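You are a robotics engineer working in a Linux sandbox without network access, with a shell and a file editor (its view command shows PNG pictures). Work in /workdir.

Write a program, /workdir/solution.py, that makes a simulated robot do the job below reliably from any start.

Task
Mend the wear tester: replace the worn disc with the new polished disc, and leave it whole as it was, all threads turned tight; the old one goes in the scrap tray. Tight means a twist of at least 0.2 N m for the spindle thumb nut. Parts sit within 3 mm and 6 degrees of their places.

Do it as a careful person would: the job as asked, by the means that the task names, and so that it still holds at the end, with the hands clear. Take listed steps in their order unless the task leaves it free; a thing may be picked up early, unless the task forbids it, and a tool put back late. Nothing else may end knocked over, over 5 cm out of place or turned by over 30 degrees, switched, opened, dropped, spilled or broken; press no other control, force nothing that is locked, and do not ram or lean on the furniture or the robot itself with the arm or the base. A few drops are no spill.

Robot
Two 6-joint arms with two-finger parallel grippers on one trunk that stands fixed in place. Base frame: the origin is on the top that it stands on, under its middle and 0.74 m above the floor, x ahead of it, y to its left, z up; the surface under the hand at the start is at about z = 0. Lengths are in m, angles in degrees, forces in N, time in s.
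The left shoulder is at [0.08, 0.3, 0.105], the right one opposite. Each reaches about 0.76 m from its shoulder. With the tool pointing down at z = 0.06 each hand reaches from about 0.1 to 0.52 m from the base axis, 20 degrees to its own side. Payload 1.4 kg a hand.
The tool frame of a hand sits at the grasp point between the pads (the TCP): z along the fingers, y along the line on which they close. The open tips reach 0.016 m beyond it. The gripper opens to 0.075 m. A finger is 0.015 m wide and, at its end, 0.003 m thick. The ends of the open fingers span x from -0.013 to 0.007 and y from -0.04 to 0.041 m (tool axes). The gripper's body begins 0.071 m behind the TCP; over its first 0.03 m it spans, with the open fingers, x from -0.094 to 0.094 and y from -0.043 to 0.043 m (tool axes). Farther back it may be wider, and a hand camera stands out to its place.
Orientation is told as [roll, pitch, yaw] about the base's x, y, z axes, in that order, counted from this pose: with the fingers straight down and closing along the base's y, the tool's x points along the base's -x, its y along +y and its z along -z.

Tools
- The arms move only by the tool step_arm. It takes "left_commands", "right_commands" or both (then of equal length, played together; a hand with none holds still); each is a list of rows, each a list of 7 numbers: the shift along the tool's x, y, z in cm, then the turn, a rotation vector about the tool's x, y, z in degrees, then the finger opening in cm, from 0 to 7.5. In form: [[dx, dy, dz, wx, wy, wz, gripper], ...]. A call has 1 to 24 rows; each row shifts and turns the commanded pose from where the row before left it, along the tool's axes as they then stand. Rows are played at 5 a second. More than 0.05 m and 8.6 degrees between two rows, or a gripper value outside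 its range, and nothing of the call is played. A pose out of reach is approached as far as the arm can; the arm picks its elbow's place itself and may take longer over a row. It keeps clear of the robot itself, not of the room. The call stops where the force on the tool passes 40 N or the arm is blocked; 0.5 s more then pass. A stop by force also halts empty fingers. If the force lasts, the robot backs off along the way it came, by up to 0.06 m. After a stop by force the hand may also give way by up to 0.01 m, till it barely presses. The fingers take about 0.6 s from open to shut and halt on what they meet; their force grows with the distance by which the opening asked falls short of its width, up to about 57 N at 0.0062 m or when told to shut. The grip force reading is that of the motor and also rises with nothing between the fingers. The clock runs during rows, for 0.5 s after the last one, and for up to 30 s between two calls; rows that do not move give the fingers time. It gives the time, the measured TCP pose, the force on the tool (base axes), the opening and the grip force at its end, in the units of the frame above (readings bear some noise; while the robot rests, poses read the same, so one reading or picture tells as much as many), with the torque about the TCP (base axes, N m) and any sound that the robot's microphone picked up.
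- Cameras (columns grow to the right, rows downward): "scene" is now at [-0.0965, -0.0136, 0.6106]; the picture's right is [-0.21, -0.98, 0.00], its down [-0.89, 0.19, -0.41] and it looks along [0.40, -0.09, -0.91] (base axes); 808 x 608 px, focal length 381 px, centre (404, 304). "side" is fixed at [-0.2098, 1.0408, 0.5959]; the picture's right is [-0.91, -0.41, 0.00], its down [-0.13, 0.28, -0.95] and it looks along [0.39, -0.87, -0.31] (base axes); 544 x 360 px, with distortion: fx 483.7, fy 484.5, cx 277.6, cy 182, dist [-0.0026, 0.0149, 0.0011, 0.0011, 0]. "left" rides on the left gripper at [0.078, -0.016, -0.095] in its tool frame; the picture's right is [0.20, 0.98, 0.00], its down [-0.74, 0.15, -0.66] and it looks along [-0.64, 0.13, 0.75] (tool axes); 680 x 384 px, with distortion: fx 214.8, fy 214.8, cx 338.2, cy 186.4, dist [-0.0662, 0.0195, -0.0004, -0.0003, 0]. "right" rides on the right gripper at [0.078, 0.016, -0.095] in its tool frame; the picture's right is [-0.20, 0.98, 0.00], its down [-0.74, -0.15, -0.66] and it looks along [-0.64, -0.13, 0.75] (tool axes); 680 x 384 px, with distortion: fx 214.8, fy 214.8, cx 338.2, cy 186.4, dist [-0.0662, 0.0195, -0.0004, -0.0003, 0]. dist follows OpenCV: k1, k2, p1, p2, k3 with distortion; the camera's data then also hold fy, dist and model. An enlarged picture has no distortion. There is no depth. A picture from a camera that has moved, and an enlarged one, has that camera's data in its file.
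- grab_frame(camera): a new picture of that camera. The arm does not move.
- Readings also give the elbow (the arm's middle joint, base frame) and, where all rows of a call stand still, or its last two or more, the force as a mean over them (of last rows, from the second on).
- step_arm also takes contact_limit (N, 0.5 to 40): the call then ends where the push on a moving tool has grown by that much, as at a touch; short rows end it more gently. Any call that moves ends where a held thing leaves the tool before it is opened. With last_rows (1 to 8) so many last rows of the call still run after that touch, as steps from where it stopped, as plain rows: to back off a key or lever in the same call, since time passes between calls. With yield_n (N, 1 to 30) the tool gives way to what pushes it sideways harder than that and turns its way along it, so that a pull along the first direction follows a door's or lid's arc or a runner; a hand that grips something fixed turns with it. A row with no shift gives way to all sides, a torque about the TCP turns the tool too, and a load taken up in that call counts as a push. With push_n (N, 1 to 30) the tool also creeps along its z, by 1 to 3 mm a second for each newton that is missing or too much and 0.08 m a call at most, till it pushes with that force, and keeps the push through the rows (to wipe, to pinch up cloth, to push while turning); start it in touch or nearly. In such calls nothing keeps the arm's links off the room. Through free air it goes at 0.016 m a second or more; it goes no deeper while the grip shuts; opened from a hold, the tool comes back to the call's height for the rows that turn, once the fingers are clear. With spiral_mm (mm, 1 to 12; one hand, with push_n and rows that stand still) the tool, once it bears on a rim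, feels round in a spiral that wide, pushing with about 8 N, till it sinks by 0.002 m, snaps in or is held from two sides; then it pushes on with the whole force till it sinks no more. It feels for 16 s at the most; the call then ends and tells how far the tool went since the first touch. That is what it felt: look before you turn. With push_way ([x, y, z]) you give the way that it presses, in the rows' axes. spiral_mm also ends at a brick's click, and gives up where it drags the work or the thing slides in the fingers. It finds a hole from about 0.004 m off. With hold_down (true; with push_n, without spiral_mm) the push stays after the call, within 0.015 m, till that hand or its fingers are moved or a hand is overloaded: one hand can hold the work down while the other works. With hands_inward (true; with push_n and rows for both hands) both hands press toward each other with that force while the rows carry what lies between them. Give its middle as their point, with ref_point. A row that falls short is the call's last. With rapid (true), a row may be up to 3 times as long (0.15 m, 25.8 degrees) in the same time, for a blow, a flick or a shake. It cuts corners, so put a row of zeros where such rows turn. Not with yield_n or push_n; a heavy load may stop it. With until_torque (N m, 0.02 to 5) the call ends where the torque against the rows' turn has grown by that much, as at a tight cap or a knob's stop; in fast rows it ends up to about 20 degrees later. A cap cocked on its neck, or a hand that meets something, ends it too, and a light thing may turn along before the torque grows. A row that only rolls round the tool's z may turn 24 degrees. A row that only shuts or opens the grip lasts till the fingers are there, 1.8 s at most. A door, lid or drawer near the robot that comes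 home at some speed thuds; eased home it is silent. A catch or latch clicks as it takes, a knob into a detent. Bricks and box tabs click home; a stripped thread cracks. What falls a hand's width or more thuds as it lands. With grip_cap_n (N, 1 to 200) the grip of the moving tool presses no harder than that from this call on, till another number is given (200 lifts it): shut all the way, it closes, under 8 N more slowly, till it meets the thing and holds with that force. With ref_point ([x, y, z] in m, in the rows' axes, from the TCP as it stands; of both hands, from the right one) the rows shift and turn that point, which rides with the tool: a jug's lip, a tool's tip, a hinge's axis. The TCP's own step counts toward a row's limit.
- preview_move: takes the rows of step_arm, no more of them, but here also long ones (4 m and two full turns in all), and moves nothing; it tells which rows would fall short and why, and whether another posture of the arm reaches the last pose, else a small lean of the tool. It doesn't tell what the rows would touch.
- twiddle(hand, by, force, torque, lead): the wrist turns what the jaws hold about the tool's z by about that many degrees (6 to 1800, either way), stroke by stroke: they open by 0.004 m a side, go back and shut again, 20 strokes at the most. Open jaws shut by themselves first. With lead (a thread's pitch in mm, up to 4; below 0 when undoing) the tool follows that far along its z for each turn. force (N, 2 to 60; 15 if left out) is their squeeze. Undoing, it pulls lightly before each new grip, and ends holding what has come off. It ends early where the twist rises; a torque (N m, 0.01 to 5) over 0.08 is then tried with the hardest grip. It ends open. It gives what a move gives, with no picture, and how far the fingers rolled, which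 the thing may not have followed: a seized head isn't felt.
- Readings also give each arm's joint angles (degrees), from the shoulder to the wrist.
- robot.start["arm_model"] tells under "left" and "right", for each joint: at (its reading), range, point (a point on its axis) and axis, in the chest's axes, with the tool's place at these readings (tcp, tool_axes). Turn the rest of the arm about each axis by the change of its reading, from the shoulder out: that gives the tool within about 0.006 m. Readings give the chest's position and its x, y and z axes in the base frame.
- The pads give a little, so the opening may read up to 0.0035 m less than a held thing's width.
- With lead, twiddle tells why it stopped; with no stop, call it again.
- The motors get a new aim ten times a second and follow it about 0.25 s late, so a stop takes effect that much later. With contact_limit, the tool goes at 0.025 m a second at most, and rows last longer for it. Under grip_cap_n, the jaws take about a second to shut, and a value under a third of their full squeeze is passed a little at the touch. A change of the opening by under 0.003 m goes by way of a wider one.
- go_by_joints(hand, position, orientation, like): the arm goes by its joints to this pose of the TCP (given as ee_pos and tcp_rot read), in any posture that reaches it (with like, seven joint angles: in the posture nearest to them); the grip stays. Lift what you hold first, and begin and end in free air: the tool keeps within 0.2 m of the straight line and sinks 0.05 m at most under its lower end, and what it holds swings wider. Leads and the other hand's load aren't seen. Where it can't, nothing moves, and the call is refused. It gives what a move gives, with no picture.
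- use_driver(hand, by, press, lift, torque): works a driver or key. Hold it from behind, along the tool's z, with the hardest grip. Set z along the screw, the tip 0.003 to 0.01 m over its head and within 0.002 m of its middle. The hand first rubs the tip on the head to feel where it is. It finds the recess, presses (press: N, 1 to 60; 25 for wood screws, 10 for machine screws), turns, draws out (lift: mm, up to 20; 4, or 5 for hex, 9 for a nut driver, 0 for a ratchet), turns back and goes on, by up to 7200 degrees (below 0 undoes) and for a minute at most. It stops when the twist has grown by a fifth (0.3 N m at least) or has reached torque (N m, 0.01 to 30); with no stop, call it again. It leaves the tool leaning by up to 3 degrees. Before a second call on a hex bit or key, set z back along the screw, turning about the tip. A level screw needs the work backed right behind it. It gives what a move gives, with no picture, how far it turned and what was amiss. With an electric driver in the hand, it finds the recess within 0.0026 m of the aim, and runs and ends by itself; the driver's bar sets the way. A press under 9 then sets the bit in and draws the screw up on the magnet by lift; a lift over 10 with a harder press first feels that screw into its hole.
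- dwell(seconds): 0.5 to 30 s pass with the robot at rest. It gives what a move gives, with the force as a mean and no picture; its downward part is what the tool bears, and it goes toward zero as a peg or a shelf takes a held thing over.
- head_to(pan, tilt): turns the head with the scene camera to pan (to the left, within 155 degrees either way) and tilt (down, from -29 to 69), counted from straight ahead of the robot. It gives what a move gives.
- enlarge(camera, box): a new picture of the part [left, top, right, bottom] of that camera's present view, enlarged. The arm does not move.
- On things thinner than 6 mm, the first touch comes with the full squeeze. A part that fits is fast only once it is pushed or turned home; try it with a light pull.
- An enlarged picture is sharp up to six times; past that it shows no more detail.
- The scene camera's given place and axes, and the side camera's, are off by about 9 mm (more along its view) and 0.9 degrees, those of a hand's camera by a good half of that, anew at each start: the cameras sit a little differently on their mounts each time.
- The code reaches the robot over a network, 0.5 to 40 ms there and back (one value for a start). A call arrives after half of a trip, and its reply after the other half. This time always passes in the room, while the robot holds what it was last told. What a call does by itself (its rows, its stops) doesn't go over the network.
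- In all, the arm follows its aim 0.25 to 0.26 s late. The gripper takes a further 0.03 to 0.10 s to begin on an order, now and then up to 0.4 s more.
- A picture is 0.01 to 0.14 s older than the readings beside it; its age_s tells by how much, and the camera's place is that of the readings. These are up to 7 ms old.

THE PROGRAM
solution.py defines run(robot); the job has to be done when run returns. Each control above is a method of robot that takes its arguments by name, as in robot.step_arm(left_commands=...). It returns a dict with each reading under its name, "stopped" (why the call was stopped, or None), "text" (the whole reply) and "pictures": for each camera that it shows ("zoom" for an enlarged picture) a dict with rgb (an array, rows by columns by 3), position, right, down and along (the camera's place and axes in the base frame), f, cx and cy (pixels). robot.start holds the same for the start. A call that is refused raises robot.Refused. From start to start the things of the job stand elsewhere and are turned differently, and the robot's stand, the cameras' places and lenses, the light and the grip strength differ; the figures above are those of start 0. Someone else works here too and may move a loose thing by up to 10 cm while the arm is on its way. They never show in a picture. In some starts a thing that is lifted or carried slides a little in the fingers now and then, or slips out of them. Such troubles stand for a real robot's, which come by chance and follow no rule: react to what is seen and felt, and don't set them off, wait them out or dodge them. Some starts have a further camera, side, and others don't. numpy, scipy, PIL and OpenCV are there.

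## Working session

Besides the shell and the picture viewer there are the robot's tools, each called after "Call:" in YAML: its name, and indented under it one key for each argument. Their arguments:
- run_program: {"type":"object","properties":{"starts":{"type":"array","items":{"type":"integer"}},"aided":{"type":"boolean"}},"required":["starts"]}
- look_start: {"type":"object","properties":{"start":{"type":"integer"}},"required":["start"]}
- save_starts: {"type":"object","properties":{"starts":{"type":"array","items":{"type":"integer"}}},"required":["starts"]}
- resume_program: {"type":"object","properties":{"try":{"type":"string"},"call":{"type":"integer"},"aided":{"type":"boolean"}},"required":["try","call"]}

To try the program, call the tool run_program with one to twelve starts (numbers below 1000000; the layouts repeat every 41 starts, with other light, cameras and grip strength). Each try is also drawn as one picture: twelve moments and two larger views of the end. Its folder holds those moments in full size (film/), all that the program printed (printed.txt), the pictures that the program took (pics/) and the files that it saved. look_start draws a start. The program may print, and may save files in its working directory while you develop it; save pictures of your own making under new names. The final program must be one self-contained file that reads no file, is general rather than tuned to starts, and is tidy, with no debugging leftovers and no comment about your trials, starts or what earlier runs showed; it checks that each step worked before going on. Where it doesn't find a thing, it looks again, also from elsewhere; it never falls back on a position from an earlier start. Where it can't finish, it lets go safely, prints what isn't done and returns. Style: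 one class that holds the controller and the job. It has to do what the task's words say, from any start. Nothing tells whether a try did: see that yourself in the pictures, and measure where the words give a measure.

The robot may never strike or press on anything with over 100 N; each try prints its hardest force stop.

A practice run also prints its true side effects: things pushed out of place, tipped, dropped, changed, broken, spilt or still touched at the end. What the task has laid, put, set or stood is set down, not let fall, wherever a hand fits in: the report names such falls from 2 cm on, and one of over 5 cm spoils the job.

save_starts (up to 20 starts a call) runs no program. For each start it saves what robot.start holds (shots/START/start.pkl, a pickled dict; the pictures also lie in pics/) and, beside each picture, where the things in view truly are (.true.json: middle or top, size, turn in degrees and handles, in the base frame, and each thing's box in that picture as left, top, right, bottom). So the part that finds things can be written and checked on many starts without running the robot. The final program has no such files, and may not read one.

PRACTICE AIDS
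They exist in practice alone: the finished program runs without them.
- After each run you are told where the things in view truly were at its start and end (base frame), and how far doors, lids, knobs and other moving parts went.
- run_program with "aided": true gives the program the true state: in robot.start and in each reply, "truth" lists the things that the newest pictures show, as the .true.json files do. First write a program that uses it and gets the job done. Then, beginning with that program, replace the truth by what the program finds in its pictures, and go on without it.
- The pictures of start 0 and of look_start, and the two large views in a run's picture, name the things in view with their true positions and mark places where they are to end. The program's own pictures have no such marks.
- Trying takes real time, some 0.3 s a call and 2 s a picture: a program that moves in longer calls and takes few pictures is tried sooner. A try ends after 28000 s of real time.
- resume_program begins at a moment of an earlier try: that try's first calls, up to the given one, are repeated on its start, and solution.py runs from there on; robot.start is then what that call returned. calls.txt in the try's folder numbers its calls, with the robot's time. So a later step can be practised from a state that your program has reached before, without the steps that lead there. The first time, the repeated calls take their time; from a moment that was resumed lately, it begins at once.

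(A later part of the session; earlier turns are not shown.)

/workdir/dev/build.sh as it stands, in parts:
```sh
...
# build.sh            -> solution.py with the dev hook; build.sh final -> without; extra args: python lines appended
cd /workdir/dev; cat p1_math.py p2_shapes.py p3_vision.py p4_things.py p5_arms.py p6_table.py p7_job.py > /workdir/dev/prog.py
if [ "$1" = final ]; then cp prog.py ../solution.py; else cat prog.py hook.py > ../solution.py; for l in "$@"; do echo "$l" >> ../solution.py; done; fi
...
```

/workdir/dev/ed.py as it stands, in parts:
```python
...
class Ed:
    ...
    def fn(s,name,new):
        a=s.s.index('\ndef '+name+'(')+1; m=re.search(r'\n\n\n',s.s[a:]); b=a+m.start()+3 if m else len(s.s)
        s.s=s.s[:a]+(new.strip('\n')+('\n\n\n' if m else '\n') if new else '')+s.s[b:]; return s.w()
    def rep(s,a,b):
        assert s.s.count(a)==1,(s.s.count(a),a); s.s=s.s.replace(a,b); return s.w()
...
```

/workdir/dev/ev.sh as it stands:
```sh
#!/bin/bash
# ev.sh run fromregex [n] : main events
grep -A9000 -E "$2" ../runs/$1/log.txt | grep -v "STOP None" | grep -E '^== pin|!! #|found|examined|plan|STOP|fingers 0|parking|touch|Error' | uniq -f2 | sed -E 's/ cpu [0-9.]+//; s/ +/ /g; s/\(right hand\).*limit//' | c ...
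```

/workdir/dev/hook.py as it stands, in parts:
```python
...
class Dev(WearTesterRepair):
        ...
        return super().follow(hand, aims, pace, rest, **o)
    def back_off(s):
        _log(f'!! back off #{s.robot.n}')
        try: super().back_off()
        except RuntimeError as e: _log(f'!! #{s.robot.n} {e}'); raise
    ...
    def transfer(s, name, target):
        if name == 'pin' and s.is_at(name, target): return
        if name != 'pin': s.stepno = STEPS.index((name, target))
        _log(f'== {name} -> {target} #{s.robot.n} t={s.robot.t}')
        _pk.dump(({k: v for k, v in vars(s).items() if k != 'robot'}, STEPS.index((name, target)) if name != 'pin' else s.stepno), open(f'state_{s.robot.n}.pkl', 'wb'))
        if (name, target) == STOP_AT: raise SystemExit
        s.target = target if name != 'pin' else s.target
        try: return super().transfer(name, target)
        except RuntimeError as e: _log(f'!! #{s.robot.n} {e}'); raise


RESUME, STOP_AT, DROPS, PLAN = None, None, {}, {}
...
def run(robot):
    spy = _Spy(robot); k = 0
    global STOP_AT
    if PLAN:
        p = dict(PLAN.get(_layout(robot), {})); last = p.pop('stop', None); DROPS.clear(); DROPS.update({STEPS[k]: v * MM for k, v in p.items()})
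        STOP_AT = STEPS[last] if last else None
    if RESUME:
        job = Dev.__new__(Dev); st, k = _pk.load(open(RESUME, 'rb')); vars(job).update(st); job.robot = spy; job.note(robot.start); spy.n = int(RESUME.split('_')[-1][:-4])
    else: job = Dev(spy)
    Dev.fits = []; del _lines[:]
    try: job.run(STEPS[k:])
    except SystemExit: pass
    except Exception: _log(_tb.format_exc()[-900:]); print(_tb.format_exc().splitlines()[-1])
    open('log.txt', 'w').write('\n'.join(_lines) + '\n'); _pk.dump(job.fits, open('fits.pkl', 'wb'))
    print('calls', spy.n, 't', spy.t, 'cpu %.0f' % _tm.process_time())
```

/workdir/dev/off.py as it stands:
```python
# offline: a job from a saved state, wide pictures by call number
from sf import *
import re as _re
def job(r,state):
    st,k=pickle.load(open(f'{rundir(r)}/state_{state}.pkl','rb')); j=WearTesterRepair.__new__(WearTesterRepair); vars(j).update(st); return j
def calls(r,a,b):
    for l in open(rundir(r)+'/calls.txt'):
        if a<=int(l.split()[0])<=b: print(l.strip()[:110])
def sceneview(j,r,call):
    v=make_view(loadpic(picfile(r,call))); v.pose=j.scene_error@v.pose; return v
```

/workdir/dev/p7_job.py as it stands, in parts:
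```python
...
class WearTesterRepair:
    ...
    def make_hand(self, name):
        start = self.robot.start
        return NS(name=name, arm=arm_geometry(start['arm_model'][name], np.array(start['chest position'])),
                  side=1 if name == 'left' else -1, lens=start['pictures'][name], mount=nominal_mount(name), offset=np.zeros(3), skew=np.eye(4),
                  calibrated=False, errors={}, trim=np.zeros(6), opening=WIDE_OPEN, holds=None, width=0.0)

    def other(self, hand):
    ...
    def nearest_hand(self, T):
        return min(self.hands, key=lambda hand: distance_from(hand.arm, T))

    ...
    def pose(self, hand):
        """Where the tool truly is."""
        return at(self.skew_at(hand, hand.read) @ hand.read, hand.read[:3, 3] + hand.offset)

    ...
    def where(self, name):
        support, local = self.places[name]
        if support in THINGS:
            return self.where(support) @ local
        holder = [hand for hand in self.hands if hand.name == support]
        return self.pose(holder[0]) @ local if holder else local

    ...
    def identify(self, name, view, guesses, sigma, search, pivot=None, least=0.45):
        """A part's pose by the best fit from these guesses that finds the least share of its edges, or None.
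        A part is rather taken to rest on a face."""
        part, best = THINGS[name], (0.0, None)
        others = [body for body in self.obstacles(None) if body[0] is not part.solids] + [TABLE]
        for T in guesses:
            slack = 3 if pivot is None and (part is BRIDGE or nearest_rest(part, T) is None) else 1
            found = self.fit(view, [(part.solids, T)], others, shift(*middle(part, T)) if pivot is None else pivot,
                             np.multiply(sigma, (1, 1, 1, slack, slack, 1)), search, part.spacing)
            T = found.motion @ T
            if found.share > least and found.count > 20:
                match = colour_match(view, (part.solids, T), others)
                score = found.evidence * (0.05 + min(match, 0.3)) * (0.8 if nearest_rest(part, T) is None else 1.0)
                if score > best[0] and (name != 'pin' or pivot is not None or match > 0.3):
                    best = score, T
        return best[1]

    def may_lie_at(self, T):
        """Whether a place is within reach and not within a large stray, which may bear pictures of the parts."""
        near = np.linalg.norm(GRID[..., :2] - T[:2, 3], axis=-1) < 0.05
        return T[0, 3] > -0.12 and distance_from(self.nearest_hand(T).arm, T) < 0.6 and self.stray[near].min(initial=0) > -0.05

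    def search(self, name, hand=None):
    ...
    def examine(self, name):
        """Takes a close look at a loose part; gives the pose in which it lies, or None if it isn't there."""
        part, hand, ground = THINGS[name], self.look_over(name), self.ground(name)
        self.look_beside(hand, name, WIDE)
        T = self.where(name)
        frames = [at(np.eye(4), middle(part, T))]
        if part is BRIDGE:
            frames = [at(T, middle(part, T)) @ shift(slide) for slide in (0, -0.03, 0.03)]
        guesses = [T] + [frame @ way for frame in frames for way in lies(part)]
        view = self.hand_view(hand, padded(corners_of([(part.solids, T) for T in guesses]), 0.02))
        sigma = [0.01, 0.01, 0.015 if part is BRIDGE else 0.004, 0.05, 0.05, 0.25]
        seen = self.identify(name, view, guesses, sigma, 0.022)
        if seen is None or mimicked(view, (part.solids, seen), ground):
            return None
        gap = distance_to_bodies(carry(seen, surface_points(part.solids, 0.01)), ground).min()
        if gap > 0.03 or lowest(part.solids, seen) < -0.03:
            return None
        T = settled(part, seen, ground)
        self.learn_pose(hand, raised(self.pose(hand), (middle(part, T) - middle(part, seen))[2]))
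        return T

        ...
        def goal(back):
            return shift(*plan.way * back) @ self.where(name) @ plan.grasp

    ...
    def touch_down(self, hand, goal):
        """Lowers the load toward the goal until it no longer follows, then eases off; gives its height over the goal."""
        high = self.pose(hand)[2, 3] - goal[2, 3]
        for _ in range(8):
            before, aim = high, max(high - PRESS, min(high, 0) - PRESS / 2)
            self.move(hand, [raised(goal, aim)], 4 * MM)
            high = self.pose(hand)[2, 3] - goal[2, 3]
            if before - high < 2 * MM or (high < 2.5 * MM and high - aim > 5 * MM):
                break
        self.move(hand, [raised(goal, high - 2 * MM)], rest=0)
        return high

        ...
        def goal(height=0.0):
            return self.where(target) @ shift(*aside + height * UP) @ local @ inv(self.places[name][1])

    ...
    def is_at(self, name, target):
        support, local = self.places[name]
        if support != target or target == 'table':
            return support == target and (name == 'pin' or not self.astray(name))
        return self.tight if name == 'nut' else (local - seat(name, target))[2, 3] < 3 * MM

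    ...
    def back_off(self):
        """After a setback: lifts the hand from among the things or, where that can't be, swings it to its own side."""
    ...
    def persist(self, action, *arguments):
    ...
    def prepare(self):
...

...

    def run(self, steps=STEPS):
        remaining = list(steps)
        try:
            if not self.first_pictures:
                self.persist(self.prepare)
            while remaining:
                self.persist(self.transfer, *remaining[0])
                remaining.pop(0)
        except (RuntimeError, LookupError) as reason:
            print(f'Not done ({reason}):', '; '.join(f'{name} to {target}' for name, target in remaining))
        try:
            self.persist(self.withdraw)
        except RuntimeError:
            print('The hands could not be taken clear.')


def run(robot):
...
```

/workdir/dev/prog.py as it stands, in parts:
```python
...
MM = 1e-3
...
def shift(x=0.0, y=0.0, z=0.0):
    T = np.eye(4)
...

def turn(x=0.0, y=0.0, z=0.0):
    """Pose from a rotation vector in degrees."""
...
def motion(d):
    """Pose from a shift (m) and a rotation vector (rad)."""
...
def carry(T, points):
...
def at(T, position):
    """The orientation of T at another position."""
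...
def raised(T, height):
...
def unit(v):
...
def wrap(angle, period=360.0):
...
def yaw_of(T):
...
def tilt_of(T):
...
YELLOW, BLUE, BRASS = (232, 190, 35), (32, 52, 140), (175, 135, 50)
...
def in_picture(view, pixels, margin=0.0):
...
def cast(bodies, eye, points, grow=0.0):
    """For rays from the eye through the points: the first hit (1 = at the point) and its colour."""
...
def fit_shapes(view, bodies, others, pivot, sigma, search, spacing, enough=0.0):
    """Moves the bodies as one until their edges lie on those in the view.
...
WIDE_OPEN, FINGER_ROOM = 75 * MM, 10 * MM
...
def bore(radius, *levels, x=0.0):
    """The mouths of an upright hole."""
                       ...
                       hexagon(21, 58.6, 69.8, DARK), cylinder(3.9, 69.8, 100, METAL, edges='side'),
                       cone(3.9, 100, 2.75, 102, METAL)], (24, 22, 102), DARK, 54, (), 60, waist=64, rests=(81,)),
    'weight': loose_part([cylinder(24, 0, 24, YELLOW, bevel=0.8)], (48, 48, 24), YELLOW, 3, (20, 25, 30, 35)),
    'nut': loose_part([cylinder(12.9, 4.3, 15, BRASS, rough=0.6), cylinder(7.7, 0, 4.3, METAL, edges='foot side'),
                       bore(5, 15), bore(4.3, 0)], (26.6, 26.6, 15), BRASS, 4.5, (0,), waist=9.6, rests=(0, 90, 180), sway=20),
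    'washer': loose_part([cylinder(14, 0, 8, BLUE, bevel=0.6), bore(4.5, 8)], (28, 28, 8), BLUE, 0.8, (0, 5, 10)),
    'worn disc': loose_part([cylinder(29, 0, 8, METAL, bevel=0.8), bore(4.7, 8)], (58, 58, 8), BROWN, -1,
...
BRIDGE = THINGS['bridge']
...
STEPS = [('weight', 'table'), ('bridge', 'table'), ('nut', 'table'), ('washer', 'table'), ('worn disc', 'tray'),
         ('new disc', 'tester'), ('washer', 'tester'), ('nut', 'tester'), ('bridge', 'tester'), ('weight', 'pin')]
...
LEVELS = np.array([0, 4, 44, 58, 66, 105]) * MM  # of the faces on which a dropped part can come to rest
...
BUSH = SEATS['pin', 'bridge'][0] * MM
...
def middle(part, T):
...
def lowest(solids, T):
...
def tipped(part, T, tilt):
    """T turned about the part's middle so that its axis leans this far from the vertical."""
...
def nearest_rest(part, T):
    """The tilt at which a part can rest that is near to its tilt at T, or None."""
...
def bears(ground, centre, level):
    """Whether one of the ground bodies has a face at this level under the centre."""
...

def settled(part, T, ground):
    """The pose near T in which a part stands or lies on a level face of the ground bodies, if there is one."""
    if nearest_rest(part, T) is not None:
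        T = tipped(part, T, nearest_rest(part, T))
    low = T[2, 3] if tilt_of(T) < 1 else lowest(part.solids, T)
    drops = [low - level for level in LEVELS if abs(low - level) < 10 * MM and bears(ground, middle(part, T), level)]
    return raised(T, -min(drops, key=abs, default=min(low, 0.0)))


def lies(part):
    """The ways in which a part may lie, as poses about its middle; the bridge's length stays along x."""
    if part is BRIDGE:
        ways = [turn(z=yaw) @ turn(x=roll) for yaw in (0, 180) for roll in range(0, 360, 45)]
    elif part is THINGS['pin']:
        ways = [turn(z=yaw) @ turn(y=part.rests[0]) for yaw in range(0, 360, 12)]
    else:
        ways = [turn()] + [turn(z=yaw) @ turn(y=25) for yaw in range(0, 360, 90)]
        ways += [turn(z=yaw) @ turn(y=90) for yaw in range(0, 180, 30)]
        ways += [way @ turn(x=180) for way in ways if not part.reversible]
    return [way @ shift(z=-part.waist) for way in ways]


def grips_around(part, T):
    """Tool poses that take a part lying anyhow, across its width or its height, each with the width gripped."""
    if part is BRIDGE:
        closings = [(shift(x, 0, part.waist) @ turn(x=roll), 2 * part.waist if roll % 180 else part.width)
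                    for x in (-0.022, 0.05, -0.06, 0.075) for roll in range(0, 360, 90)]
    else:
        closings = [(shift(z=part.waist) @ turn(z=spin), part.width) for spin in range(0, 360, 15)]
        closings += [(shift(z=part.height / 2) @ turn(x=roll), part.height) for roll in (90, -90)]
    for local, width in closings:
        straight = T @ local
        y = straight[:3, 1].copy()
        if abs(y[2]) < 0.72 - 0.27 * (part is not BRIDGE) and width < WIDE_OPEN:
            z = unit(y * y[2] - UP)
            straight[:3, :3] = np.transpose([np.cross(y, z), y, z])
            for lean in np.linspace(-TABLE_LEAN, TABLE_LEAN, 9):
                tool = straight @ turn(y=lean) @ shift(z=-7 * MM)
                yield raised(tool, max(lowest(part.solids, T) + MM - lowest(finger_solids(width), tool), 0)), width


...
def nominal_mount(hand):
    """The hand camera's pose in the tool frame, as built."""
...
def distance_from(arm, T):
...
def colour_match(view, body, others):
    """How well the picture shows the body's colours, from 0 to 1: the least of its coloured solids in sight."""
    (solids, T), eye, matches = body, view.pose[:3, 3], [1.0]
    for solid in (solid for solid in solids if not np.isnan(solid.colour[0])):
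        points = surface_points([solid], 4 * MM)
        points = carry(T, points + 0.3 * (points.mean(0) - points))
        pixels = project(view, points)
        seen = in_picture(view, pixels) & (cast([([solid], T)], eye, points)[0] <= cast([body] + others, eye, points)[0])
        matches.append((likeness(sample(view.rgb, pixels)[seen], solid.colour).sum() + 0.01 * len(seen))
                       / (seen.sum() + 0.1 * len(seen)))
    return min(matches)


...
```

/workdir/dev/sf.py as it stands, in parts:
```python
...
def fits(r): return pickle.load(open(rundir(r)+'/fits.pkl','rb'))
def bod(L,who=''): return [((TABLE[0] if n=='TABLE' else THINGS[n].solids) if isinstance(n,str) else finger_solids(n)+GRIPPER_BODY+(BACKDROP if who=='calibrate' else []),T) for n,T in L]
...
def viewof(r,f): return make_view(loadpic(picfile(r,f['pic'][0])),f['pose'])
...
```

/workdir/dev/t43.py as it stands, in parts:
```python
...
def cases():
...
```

```bash
cd /workdir/dev; W=175 ./ev.sh 032_start25 "TEST DROP" 46
```

```text
!! #45 the bridge slipped out of the fingers
 #55 examined mid [ 0.188 -0.125 0.03 ] tilt 90 yaw -89 | truth [0.184, -0.124, 0.014] tilt 90 yaw -89.0
 #55 found bridge table mid [ 0.188 -0.125 0.03 ] tilt 90 yaw -89 | truth [0.184, -0.124, 0.014] tilt 90 yaw -89.0
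 #65 examined mid [ 0.206 -0.042 0.014] tilt 81 yaw -97 | truth [0.135, -0.133, 0.013] tilt 92 yaw -100.0
 #65 found pin table mid [ 0.206 -0.042 0.014] tilt 81 yaw -97 | truth [0.135, -0.133, 0.013] tilt 92 yaw -100.0
 plan merit 4.9 right [ 37 167 24 -6 8 54] w 12 down 40->0
 #74 fingers 0 gap 0.0 force 45.0 F[1.8, 0.4, 0.3]
!! #74 the bridge is not where it was
 #83 examined mid [ 0.192 -0.132 0.014] tilt 90 yaw -89 | truth [0.184, -0.124, 0.014] tilt 90 yaw -89.0
 #83 found bridge table mid [ 0.192 -0.132 0.014] tilt 90 yaw -89 | truth [0.184, -0.124, 0.014] tilt 90 yaw -89.0
 #86 found pin bridge mid [ 0.126 -0.139 0.01 ] tilt 95 yaw -93 | truth [0.135, -0.133, 0.013] tilt 92 yaw -100.0
 plan merit 4.0 right [ 35 163 21 0 0 55] w 12 down 40->0
!! #88 the bridge is not where it was
 #98 examined mid [ 0.19 -0.131 0.023] tilt 90 yaw -87 | truth [0.184, -0.124, 0.014] tilt 90 yaw -89.0
 #98 found bridge table mid [ 0.19 -0.131 0.023] tilt 90 yaw -87 | truth [0.184, -0.124, 0.014] tilt 90 yaw -89.0
 #113 examined mid [ 0.127 -0.137 0.014] tilt 81 yaw 155 | truth [0.135, -0.133, 0.013] tilt 92 yaw -100.0
 #113 found pin table mid [ 0.127 -0.137 0.014] tilt 81 yaw 155 | truth [0.135, -0.133, 0.013] tilt 92 yaw -100.0
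 plan merit 4.9 right [ 39 171 26 -6 8 53] w 12 down 40->0
 #121 fingers 0 gap 0.0 force 45.2 F[-0.6, -1.4, 0.4]
!! #121 the bridge is not where it was
 #130 examined mid [ 0.19 -0.129 0.032] tilt 90 yaw -88 | truth [0.184, -0.124, 0.014] tilt 90 yaw -89.0
 #130 found bridge table mid [ 0.19 -0.129 0.032] tilt 90 yaw -88 | truth [0.184, -0.124, 0.014] tilt 90 yaw -89.0
 #137 examined mid [ 0.126 -0.137 0.014] tilt 81 yaw 156 | truth [0.135, -0.133, 0.013] tilt 92 yaw -100.0
 #137 found pin table mid [ 0.126 -0.137 0.014] tilt 81 yaw 156 | truth [0.135, -0.133, 0.013] tilt 92 yaw -100.0
 plan merit 4.9 right [ 39 171 25 -6 8 52] w 12 down 40->0
 #147 fingers 0 gap 0.0 force 41.8 F[4.3, -4.7, 30.0]
!! #147 the bridge is not where it was
 #148 step_arm {} STOP stopped in row 1  at 40 N (the readings are from after the stop); the commanded pose is now the measured one {'stops so far': '1, the hardest at 40 N'} 
 #156 examined mid [ 0.189 -0.131 0.02 ] tilt 90 yaw -87 | truth [0.184, -0.124, 0.014] tilt 90 yaw -89.0
 #156 found bridge table mid [ 0.189 -0.131 0.02 ] tilt 90 yaw -87 | truth [0.184, -0.124, 0.014] tilt 90 yaw -89.0
 #164 examined mid [ 0.126 -0.138 0.014] tilt 81 yaw 174 | truth [0.135, -0.133, 0.013] tilt 92 yaw -100.0
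 #164 found pin table mid [ 0.126 -0.138 0.014] tilt 81 yaw 174 | truth [0.135, -0.133, 0.013] tilt 92 yaw -100.0
 plan merit 4.9 right [ 37 167 24 0 0 55] w 12 down 40->0
 #174 fingers 0 gap 0.1 force 45.4 F[-0.5, 1.4, 1.3]
!! #174 the bridge is not where it was
 #183 examined mid [ 0.19 -0.133 0.018] tilt 90 yaw -88 | truth [0.184, -0.124, 0.014] tilt 90 yaw -89.0
 #183 found bridge table mid [ 0.19 -0.133 0.018] tilt 90 yaw -88 | truth [0.184, -0.124, 0.014] tilt 90 yaw -89.0
 #198 examined mid [ 0.126 -0.139 0.014] tilt 81 yaw 166 | truth [0.135, -0.133, 0.013] tilt 92 yaw -100.0
 #198 found pin table mid [ 0.126 -0.139 0.014] tilt 81 yaw 166 | truth [0.135, -0.133, 0.013] tilt 92 yaw -100.0
 plan merit 4.8 right [ 37 167 23 -6 8 54] w 12 down 40->0
 #207 fingers 0 gap 12.8 force 59.0 F[-2.5, -8.0, 32.6]
 parking [-71 228 26 2 51 10] 38->0
 #217 touch high 0.7 off[3.7 2.1 1.0|1.9 -0.7 -0.8]
 #221 examined mid [ 0.19 -0.532 0.014] tilt 90 yaw -60 | truth [0.207, -0.531, 0.014] tilt 90 yaw 120.0
 #248 examined None
 #300 examined mid [ 0.275 -0.169 0.014] tilt 81 yaw 178 | truth [0.238, -0.494, 0.011] tilt 93 yaw 123.0
```

```bash
cd /workdir/dev; grep -E "^  #(5[6-9]|22[2-6]|10[0-2]|88) " ../runs/032_start25/log.txt | sed -E 's/ +/ /g; s/ merit 0\.[0-9]+//' | cut -c1-170 | head -40
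```

```text
 #56 travel right [ 59 187 100 0 0 50] cpu 1.4 gaps [26. -4.] from [66. 32.] to [26. 41.] n 20
 #57 fit137 look_at ['bridge', 'TABLE'] d[24.4 3.6 -5.1|0.2 3.9 0.3] share 0.68 n 157 ev 28
 #58 fit139 identify ['pin'] d[0.4 1.2 -2.0|1.5 -7.9 10.1] share 0.26 n 47 ev -10 tilt 92 z 10
 #58 fit138 identify ['pin'] d[0.1 0.9 -0.0|1.6 -8.0 10.0] share 0.26 n 46 ev -11 tilt 92 z 9
 #58 fit140 identify ['pin'] d[0.7 1.2 -3.9|1.4 -7.9 10.0] share 0.26 n 46 ev -11 tilt 91 z 10
 #88 fit515 look_at ['pin', 'TABLE'] d[5.7 2.8 0.6|-0.2 -1.7 -0.5] share 0.53 n 142 ev 21
 #100 fit633 look_at ['bridge', 'TABLE'] d[11.7 1.7 2.3|0.4 2.8 -0.8] share 0.69 n 178 ev 33
 #101 fit653 identify ['pin'] d[0.1 1.2 3.4|-13.2 -1.5 12.5] share 0.37 n 76 ev 1 tilt 77 z 20
 #101 fit654 identify ['pin'] d[0.2 0.7 1.5|-13.4 -1.4 12.4] share 0.38 n 77 ev 1 tilt 77 z 20
 #101 fit655 identify ['pin'] d[0.3 0.1 -0.4|-13.3 -1.5 12.4] share 0.37 n 76 ev 1 tilt 77 z 20
 #222 step_arm {} STOP None {'stops so far': '1, the hardest at 40 N'} F[0.2, -0.9, 0.3] M[0.05, 0.01, 0.02] gap 0.0748
 #222 travel right [-54 281 84 0 0 0] cpu 0.0 gaps [24. 90.] from [ 38. 123.] to [24. 96.] n 11
 #223 fit1728 look_at ['bridge', 'TABLE'] d[22.9 1.2 -1.7|-1.7 0.5 -0.4] share 0.80 n 205 ev 68
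 #224 fit1744 identify ['pin'] d[0.1 -0.0 -0.1|0.4 0.8 0.1] share 0.02 n 3 ev -34 tilt 90 z 4
 #224 fit1735 identify ['pin'] d[1.1 0.6 3.2|1.8 -4.4 0.0] share 0.03 n 5 ev -35 tilt 88 z 4
 #224 fit1739 identify ['pin'] d[1.1 -2.7 -4.5|-5.5 -2.3 -0.0] share 0.03 n 5 ev -35 tilt 95 z 3
 #226 fit1760 identify ['pin'] d[-13.0 -17.6 -0.7|-0.2 3.7 -7.7] share 0.42 n 80 ev 4 tilt 85 z 45
 #226 fit1787 identify ['pin'] d[-22.1 5.1 -0.2|0.3 -0.1 1.4] share 0.30 n 48 ev -1 tilt 81 z 44
 #226 fit1773 identify ['pin'] d[-18.0 4.2 0.4|0.6 -0.0 -3.8] share 0.28 n 39 ev -7 tilt 81 z 44
```

```bash
cd /workdir/dev; rm -f m.png; python3 sf.py 032_start25 137 139 515 633 1728 1744
```

```text
(no output)
```

View /workdir/dev/m.png

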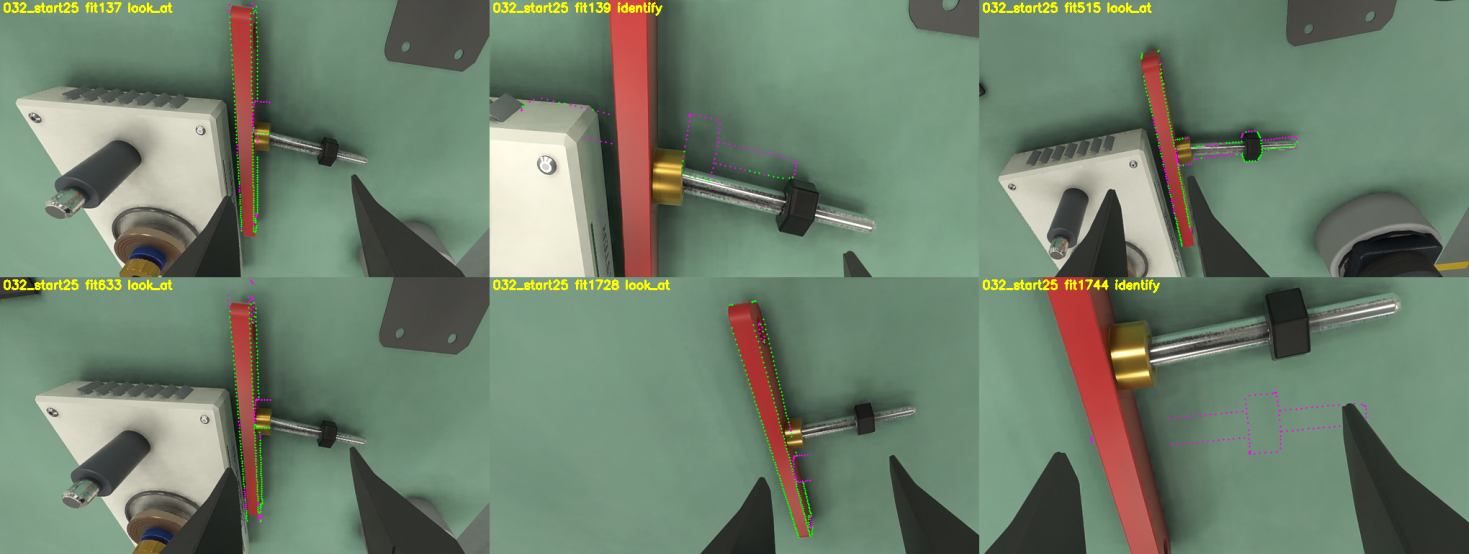

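```bash
cd /workdir/dev; cat > t45.py <<'E'
from off import *
import sys
r=sys.argv[1]
for call in map(int,sys.argv[2:]):
    F=[(i,f) for i,f in enumerate(fits(r)) if f['pic'][0]==call and f['who']=='identify']; v=viewof(r,F[0][1]); res=[]
    for i,f in F:
        T=f['bodies'][0][1]; others=bod(f['others'])
        fd=fit_shapes(v,[(BRIDGE.solids,T)],others,f['pivot'],np.array(f['sigma']),f['search'],BRIDGE.spacing); G=fd.motion@T
        if fd.share>.45: res.append((fd.evidence,fd.share,colour_match(v,(BRIDGE.solids,G),others),i,tilt_of(G),yaw_of(G),np.round(carry(G,[.015,0,.018]),3)))
    for x in sorted(res,key=lambda x:-x[0])[:8]: print(call,'ev %.0f sh %.2f match %.2f fit%d tilt %.0f yaw %.0f bush %s'%x)
E
python3 t45.py 032_start25 55 221
```

```text
55 ev 64 sh 0.78 match 0.03 fit93 tilt 88 yaw -87 bush [ 0.202 -0.145  0.025]
55 ev 62 sh 0.75 match 0.03 fit125 tilt 88 yaw -88 bush [ 0.202 -0.152  0.024]
55 ev 61 sh 0.78 match 0.02 fit101 tilt 88 yaw 92 bush [ 0.2   -0.123  0.028]
55 ev 61 sh 0.78 match 0.02 fit133 tilt 88 yaw 92 bush [ 0.2   -0.123  0.028]
55 ev 59 sh 0.74 match 0.27 fit121 tilt 92 yaw -87 bush [ 0.178 -0.154  0.024]
55 ev 56 sh 0.74 match 0.02 fit97 tilt 92 yaw 92 bush [ 0.177 -0.116  0.026]
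55 ev 55 sh 0.70 match 0.29 fit88 tilt 92 yaw -89 bush [ 0.176 -0.14   0.03 ]
55 ev 55 sh 0.70 match 0.29 fit89 tilt 92 yaw -89 bush [ 0.176 -0.14   0.03 ]
221 ev 64 sh 0.80 match 0.02 fit1706 tilt 87 yaw -61 bush [ 0.198 -0.572  0.015]
221 ev 64 sh 0.81 match 0.02 fit1690 tilt 87 yaw -61 bush [ 0.198 -0.572  0.015]
221 ev 62 sh 0.78 match 0.03 fit1694 tilt 93 yaw -61 bush [ 0.219 -0.56   0.014]
221 ev 62 sh 0.78 match 0.03 fit1710 tilt 93 yaw -61 bush [ 0.219 -0.56   0.014]
221 ev 57 sh 0.71 match 0.08 fit1698 tilt 92 yaw 120 bush [ 0.211 -0.545  0.017]
221 ev 57 sh 0.71 match 0.02 fit1702 tilt 88 yaw 120 bush [ 0.191 -0.557  0.017]
221 ev 56 sh 0.68 match 0.33 fit1726 tilt 93 yaw -60 bush [ 0.208 -0.539  0.017]
221 ev 56 sh 0.69 match 0.02 fit1718 tilt 88 yaw 121 bush [ 0.173 -0.527  0.018]
```

```bash
cd /workdir/dev; cat > t46.py <<'E'
from off import *
import re,time
from multiprocessing import Pool
from t43 import cases
def ident(v,guesses,others,sigma,search):
    res=[]
    for G in guesses:
        fd=fit_shapes(v,[(BRIDGE.solids,G)],others,shift(*middle(BRIDGE,G)),np.array(sigma),search,BRIDGE.spacing); G=fd.motion@G
        if fd.share>.45 and fd.count>20:
            m=colour_match(v,(BRIDGE.solids,G),others); res.append((fd.evidence*(.05+min(m,.3)),G,fd.share,m))
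    return max(res,key=lambda x:x[0]) if res else None
def one(c):
    r,call,mid,tilt,tc,tt,ty=c
    F=[f for f in fits(r) if f['pic'][0]==call and f['who']=='identify']; f=F[0]; v=viewof(r,f)
    T=f['bodies'][0][1]; others=bod(f['others']); frame=at(T,middle(BRIDGE,T)); t0=time.time(); sig=[.01,.01,.015,.15,.15,.25]
    a=ident(v,[T]+[frame@shift(s)@w for s in (0,-.03,.03) for w in lies(BRIDGE)],others,sig,.022)
    if a is None: return f'{r} {call} none'
    t1=time.time()-t0
    ray=unit(middle(BRIDGE,a[1])-v.pose[:3,3])
    b=ident(v,[shift(*ray*dp)@a[1]@turn(z=fl)@shift(s) for fl in (0,180) for s in np.arange(-.03,.031,.006) for dp in (0,-.012,.012)],others,sig,0)
    d=lambda x: f'err {np.round((middle(BRIDGE,x[1])-tc)*1e3).astype(int)} tilt {tilt_of(x[1]):.0f} dyaw {wrap(yaw_of(x[1])-ty):.0f} sh {x[2]:.2f} m {x[3]:.2f}'
    return f'{r[:3]}_{r[9:]} {call} T{tt} | {d(a)} | {d(b)} | {t1:.0f}+{time.time()-t0-t1:.0f}s'
if __name__=='__main__':
  for l in Pool(2).imap(one,list(cases())+[('032_start25',221,'0 0 0',90,[0.207,-0.531,0.014],90,120.)]): print(l,flush=True)
E
time python3 t46.py
```

```text
027_18 52 T90 | err [ 13 -10   2] tilt 90 dyaw -0 sh 0.77 m 0.40 | err [ 13 -10   4] tilt 90 dyaw 0 sh 0.79 m 0.39 | 11+7s
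027_18 99 T0 | err [  6 -14  -4] tilt 4 dyaw -1 sh 0.76 m 0.55 | err [ 1 -9 -5] tilt 4 dyaw -1 sh 0.80 m 0.28 | 10+7s
027_5 362 T0 | err [351 865   3] tilt 82 dyaw -21 sh 0.58 m 0.04 | err [353 874  -9] tilt 82 dyaw -19 sh 0.60 m 0.10 | 10+6s
027_8 51 T92 | err [-17  11   6] tilt 90 dyaw -0 sh 0.85 m 0.47 | err [-17  11   6] tilt 90 dyaw -0 sh 0.85 m 0.47 | 11+7s
029_2 54 T0 | err [-10 -14  -7] tilt 2 dyaw 0 sh 0.82 m 0.15 | err [-10 -14  -7] tilt 2 dyaw 0 sh 0.81 m 0.15 | 9+7s
029_3 356 T0 | err [ 4  6 -4] tilt 3 dyaw 1 sh 0.87 m 0.28 | err [ 4  6 -4] tilt 3 dyaw 1 sh 0.87 m 0.28 | 10+7s
029_5 357 T0 | err [ 3  2 -6] tilt 1 dyaw 0 sh 0.88 m 0.49 | err [ 3  2 -6] tilt 1 dyaw 0 sh 0.88 m 0.49 | 9+7s
029_8 52 T90 | err [-16  11   5] tilt 89 dyaw -1 sh 0.87 m 0.40 | err [-16  11   5] tilt 89 dyaw -1 sh 0.87 m 0.40 | 11+7s
029_8 91 T90 | err [ 2 12  0] tilt 128 dyaw 0 sh 0.71 m 0.42 | err [-2 18  3] tilt 127 dyaw 0 sh 0.70 m 0.41 | 10+7s
029_9 355 T0 | err [ 4 27 -1] tilt 3 dyaw 1 sh 0.94 m 0.33 | err [ 4 27 -1] tilt 3 dyaw 1 sh 0.94 m 0.33 | 10+7s
031_1 50 T0 | err [-10   4   0] tilt 1 dyaw -1 sh 0.89 m 0.35 | err [-10   4   0] tilt 1 dyaw -1 sh 0.89 m 0.36 | 10+7s
031_10 50 T90 | err [-4  5  1] tilt 89 dyaw 0 sh 0.86 m 0.38 | err [-4  5  1] tilt 89 dyaw 1 sh 0.87 m 0.38 | 10+7s
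031_10 87 T2 | err [ 4 -1 -3] tilt 2 dyaw 1 sh 0.92 m 0.42 | err [ 4 -1 -3] tilt 2 dyaw 1 sh 0.92 m 0.42 | 10+7s
031_18 51 T0 | err [  7 -11  -5] tilt 0 dyaw 0 sh 0.90 m 0.24 | err [  7 -11  -5] tilt 0 dyaw 0 sh 0.90 m 0.24 | 10+7s
031_19 52 T23 | err [ 1  1 -7] tilt 21 dyaw -1 sh 0.85 m 0.24 | err [ 0  1 -7] tilt 21 dyaw -1 sh 0.86 m 0.24 | 11+7s
031_25 54 T91 | err [  9 -12   4] tilt 92 dyaw 1 sh 0.84 m 0.42 | err [ 9 -8  3] tilt 91 dyaw 1 sh 0.85 m 0.48 | 10+7s
031_3 52 T0 | err [ 6  9 -7] tilt 2 dyaw 1 sh 0.92 m 0.29 | err [ 6  9 -6] tilt 2 dyaw 1 sh 0.92 m 0.29 | 10+7s
031_33 55 T90 | err [-28   4  13] tilt 80 dyaw -0 sh 0.88 m 0.46 | err [-24   6  13] tilt 78 dyaw -0 sh 0.90 m 0.62 | 10+7s
031_33 86 T90 | err [ -4  27 -16] tilt 87 dyaw -1 sh 0.98 m 0.62 | err [ -4  27 -16] tilt 87 dyaw -1 sh 0.98 m 0.62 | 14+8s
031_8 55 T92 | err [-19   7   6] tilt 90 dyaw -1 sh 0.87 m 0.41 | err [-19   7   6] tilt 90 dyaw -1 sh 0.88 m 0.41 | 12+8s
031_8 105 T0 | err [-7  5 -9] tilt 4 dyaw -0 sh 0.94 m 0.41 | err [-7  5 -9] tilt 4 dyaw -0 sh 0.94 m 0.41 | 11+7s
032_10 49 T92 | err [-4  4  2] tilt 91 dyaw 0 sh 0.89 m 0.39 | err [-4  4  2] tilt 91 dyaw 0 sh 0.89 m 0.39 | 13+7s
032_10 70 T90 | err [-2 14 23] tilt 91 dyaw 0 sh 0.81 m 0.53 | err [-2 16 17] tilt 88 dyaw 1 sh 0.82 m 0.39 | 10+7s
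032_11 59 T104 | err [-11  10   0] tilt 103 dyaw 0 sh 0.88 m 0.47 | err [-11  10   0] tilt 103 dyaw 0 sh 0.88 m 0.47 | 11+7s
032_11 87 T90 | err [ -3 -10  -8] tilt 87 dyaw -1 sh 0.94 m 0.54 | err [ -3 -10  -8] tilt 87 dyaw -1 sh 0.93 m 0.54 | 11+6s
032_19 53 T23 | err [ 2  1 -8] tilt 22 dyaw -1 sh 0.85 m 0.19 | err [ 2  1 -8] tilt 22 dyaw -1 sh 0.83 m 0.21 | 10+7s
032_21 59 T90 | err [-18   4   5] tilt 89 dyaw 1 sh 0.91 m 0.50 | err [-18   4   6] tilt 89 dyaw 1 sh 0.90 m 0.50 | 10+6s
032_21 82 T90 | err [ 6 17 15] tilt 99 dyaw 1 sh 0.90 m 0.42 | err [ 5 18 21] tilt 91 dyaw 1 sh 0.87 m 0.50 | 9+6s
032_25 55 T90 | err [ 4 -1 16] tilt 92 dyaw -0 sh 0.70 m 0.29 | err [ 6 -6 11] tilt 92 dyaw 1 sh 0.78 m 0.43 | 11+7s
032_25 83 T90 | err [ 8 -8  2] tilt 90 dyaw -0 sh 0.74 m 0.45 | err [ 7 -8  7] tilt 91 dyaw 1 sh 0.75 m 0.44 | 11+7s
032_33 55 T139 | err [-5  0  3] tilt 138 dyaw -0 sh 0.81 m 0.53 | err [-5  0  3] tilt 138 dyaw -0 sh 0.81 m 0.53 | 10+6s
032_33 90 T139 | err [-5  0  3] tilt 138 dyaw -0 sh 0.80 m 0.55 | err [-5  0  3] tilt 138 dyaw -0 sh 0.80 m 0.55 | 10+7s
032_5 54 T0 | err [-4 -2 -8] tilt 3 dyaw -0 sh 0.85 m 0.34 | err [-4 -2 -8] tilt 3 dyaw -0 sh 0.85 m 0.34 | 10+7s
032_8 52 T92 | err [-17  10   6] tilt 90 dyaw -1 sh 0.90 m 0.37 | err [-17  10   6] tilt 90 dyaw -1 sh 0.90 m 0.37 | 11+7s
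032_8 75 T90 | err [ 9 28 13] tilt 91 dyaw -1 sh 0.81 m 0.59 | err [ 9 27 13] tilt 91 dyaw -1 sh 0.82 m 0.59 | 11+7s
032_25 221 T90 | err [-17  -1   4] tilt 93 dyaw -180 sh 0.68 m 0.33 | err [ -8 -16   4] tilt 92 dyaw 0 sh 0.84 m 0.45 | 10+8s
real	5m18.239s
user	10m3.156s
sys	0m7.431s
```

```bash
cd /workdir/dev; cat > e_15.py <<'E'
from ed import Ed
t=Ed('p4_things.py')
t.rep("waist=64, rests=(81,))","waist=64, rests=(84,))")
t.rep("ways = [turn(z=yaw) @ turn(y=part.rests[0]) for yaw in range(0, 360, 12)]","ways = [turn(z=yaw) @ turn(y=part.rests[0]) @ turn(z=30) for yaw in range(0, 360, 12)]")
t.rep("""                       bore(5, 15), bore(4.3, 0)], (26.6, 26.6, 15), BRASS, 4.5, (0,), waist=9.6, rests=(0, 90, 180), sway=20),""",
"""                       bore(5, 15), bore(4.3, 0)],
                      (26.6, 26.6, 15), BRASS, 4.5, (0,), waist=9.6, rests=(0, 90, 180), sway=20),""")
t.fn('settled','''
def settled(part, T, ground):
    """The pose near T in which a part stands or lies on a level face of the ground bodies, if there is one."""
    rest, reach = nearest_rest(part, T), 10 * MM
    if rest is not None:
        T, reach = tipped(part, T, rest), 22 * MM if part is BRIDGE else reach
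    low = T[2, 3] if tilt_of(T) < 1 else lowest(part.solids, T)
    drops = [low - level for level in LEVELS if abs(low - level) < reach and bears(ground, middle(part, T), level)]
    return raised(T, -min(drops, key=abs, default=min(low, 0.0)))
''')
t.rep('''def grips_around(part, T):''','''def rivals(part, T):
    """T and the other poses in which a part that shows about there may lie."""
    frames = [shift(*middle(part, T))]
    if part is BRIDGE:
        frames = [at(T, middle(part, T)) @ shift(slide) for slide in (0, -2 * BUSH, 2 * BUSH)]
    return [T] + [frame @ way for frame in frames for way in lies(part)]


def grips_around(part, T):''')
b=Ed('p6_table.py')
b.rep("""        seen = in_picture(view, pixels) & (cast([([solid], T)], eye, points)[0] <= cast([body] + others, eye, points)[0])
""","""        foremost = cast([([solid], T)], eye, points)[0] <= cast([body] + others, eye, points)[0]
        seen = in_picture(view, pixels) & foremost
""")
j=Ed('p7_job.py')
j.rep("""                  side=1 if name == 'left' else -1, lens=start['pictures'][name], mount=nominal_mount(name), offset=np.zeros(3), skew=np.eye(4),
                  calibrated=False, errors={}, trim=np.zeros(6), opening=WIDE_OPEN, holds=None, width=0.0)""",
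"""                  side=1 if name == 'left' else -1, lens=start['pictures'][name], mount=nominal_mount(name),
                  calibrated=False, offset=np.zeros(3), skew=np.eye(4), errors={}, trim=np.zeros(6),
                  opening=WIDE_OPEN, holds=None, width=0.0)""")
j.rep("""        return T[0, 3] > -0.12 and distance_from(self.nearest_hand(T).arm, T) < 0.6 and self.stray[near].min(initial=0) > -0.05
""","""        within_reach = T[0, 3] > -0.12 and distance_from(self.nearest_hand(T).arm, T) < 0.6
        return within_reach and self.stray[near].min(initial=0) > -0.05
""")
j.rep('''"""Lowers the load toward the goal until it no longer follows, then eases off; gives its height over the goal."""''',
'''"""Lowers the load until it no longer follows, then eases off; gives its height over the goal."""''')
j.rep("""                score = found.evidence * (0.05 + min(match, 0.3)) * (0.8 if nearest_rest(part, T) is None else 1.0)
""","""                askew = part is not BRIDGE and nearest_rest(part, T) is None
                score = found.evidence * (0.05 + min(match, 0.3)) * (0.8 if askew else 1.0)
""")
j.rep("A part is rather taken to rest on a face.","A round part is rather taken to rest on a face.")
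j.rep("""        T = self.where(name)
        frames = [at(np.eye(4), middle(part, T))]
        if part is BRIDGE:
            frames = [at(T, middle(part, T)) @ shift(slide) for slide in (0, -0.03, 0.03)]
        guesses = [T] + [frame @ way for frame in frames for way in lies(part)]
""","""        guesses = rivals(part, self.where(name))
""")
j.rep("""        seen = self.identify(name, view, guesses, sigma, 0.022)
        if seen is None or mimicked""","""        seen = self.identify(name, view, guesses, sigma, 0.022)
        if seen is not None and part is BRIDGE:  # its ends are much alike, so it is tried the other way round again
            seen = self.identify(name, view, rivals(part, seen), sigma, 0.022)
        if seen is None or mimicked""")
j.rep("""    def run(self, steps=STEPS):
        remaining = list(steps)
        try:
            if not self.first_pictures:
                self.persist(self.prepare)
""","""    def run(self):
        remaining = list(STEPS)
        try:
            self.persist(self.prepare)
""")
h=Ed('hook.py')
h.rep("    try: job.run(STEPS[k:])","    job.skip = k\n    try: job.run()")
h.rep("        if name == 'pin' and s.is_at(name, target): return\n","        if name == 'pin' and s.is_at(name, target): return\n        if name != 'pin' and STEPS.index((name, target)) < s.skip: return\n")
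h.rep("    def back_off(s):","    def prepare(s):\n        if not (RESUME and s.first_pictures): super().prepare()\n    def back_off(s):")
E
python3 e_15.py && ./build.sh && awk 'length>120{print FILENAME": "FNR": "length}' prog.py; python3 -m pyflakes prog.py 2>&1 | head; grep -n "81" p4_things.py p7_job.py | head
```

```text
python3.13: No module named pyflakes
p7_job.py:673:        for roll in (0, -30, 30) if usual else range(-150, 181, 30):
```

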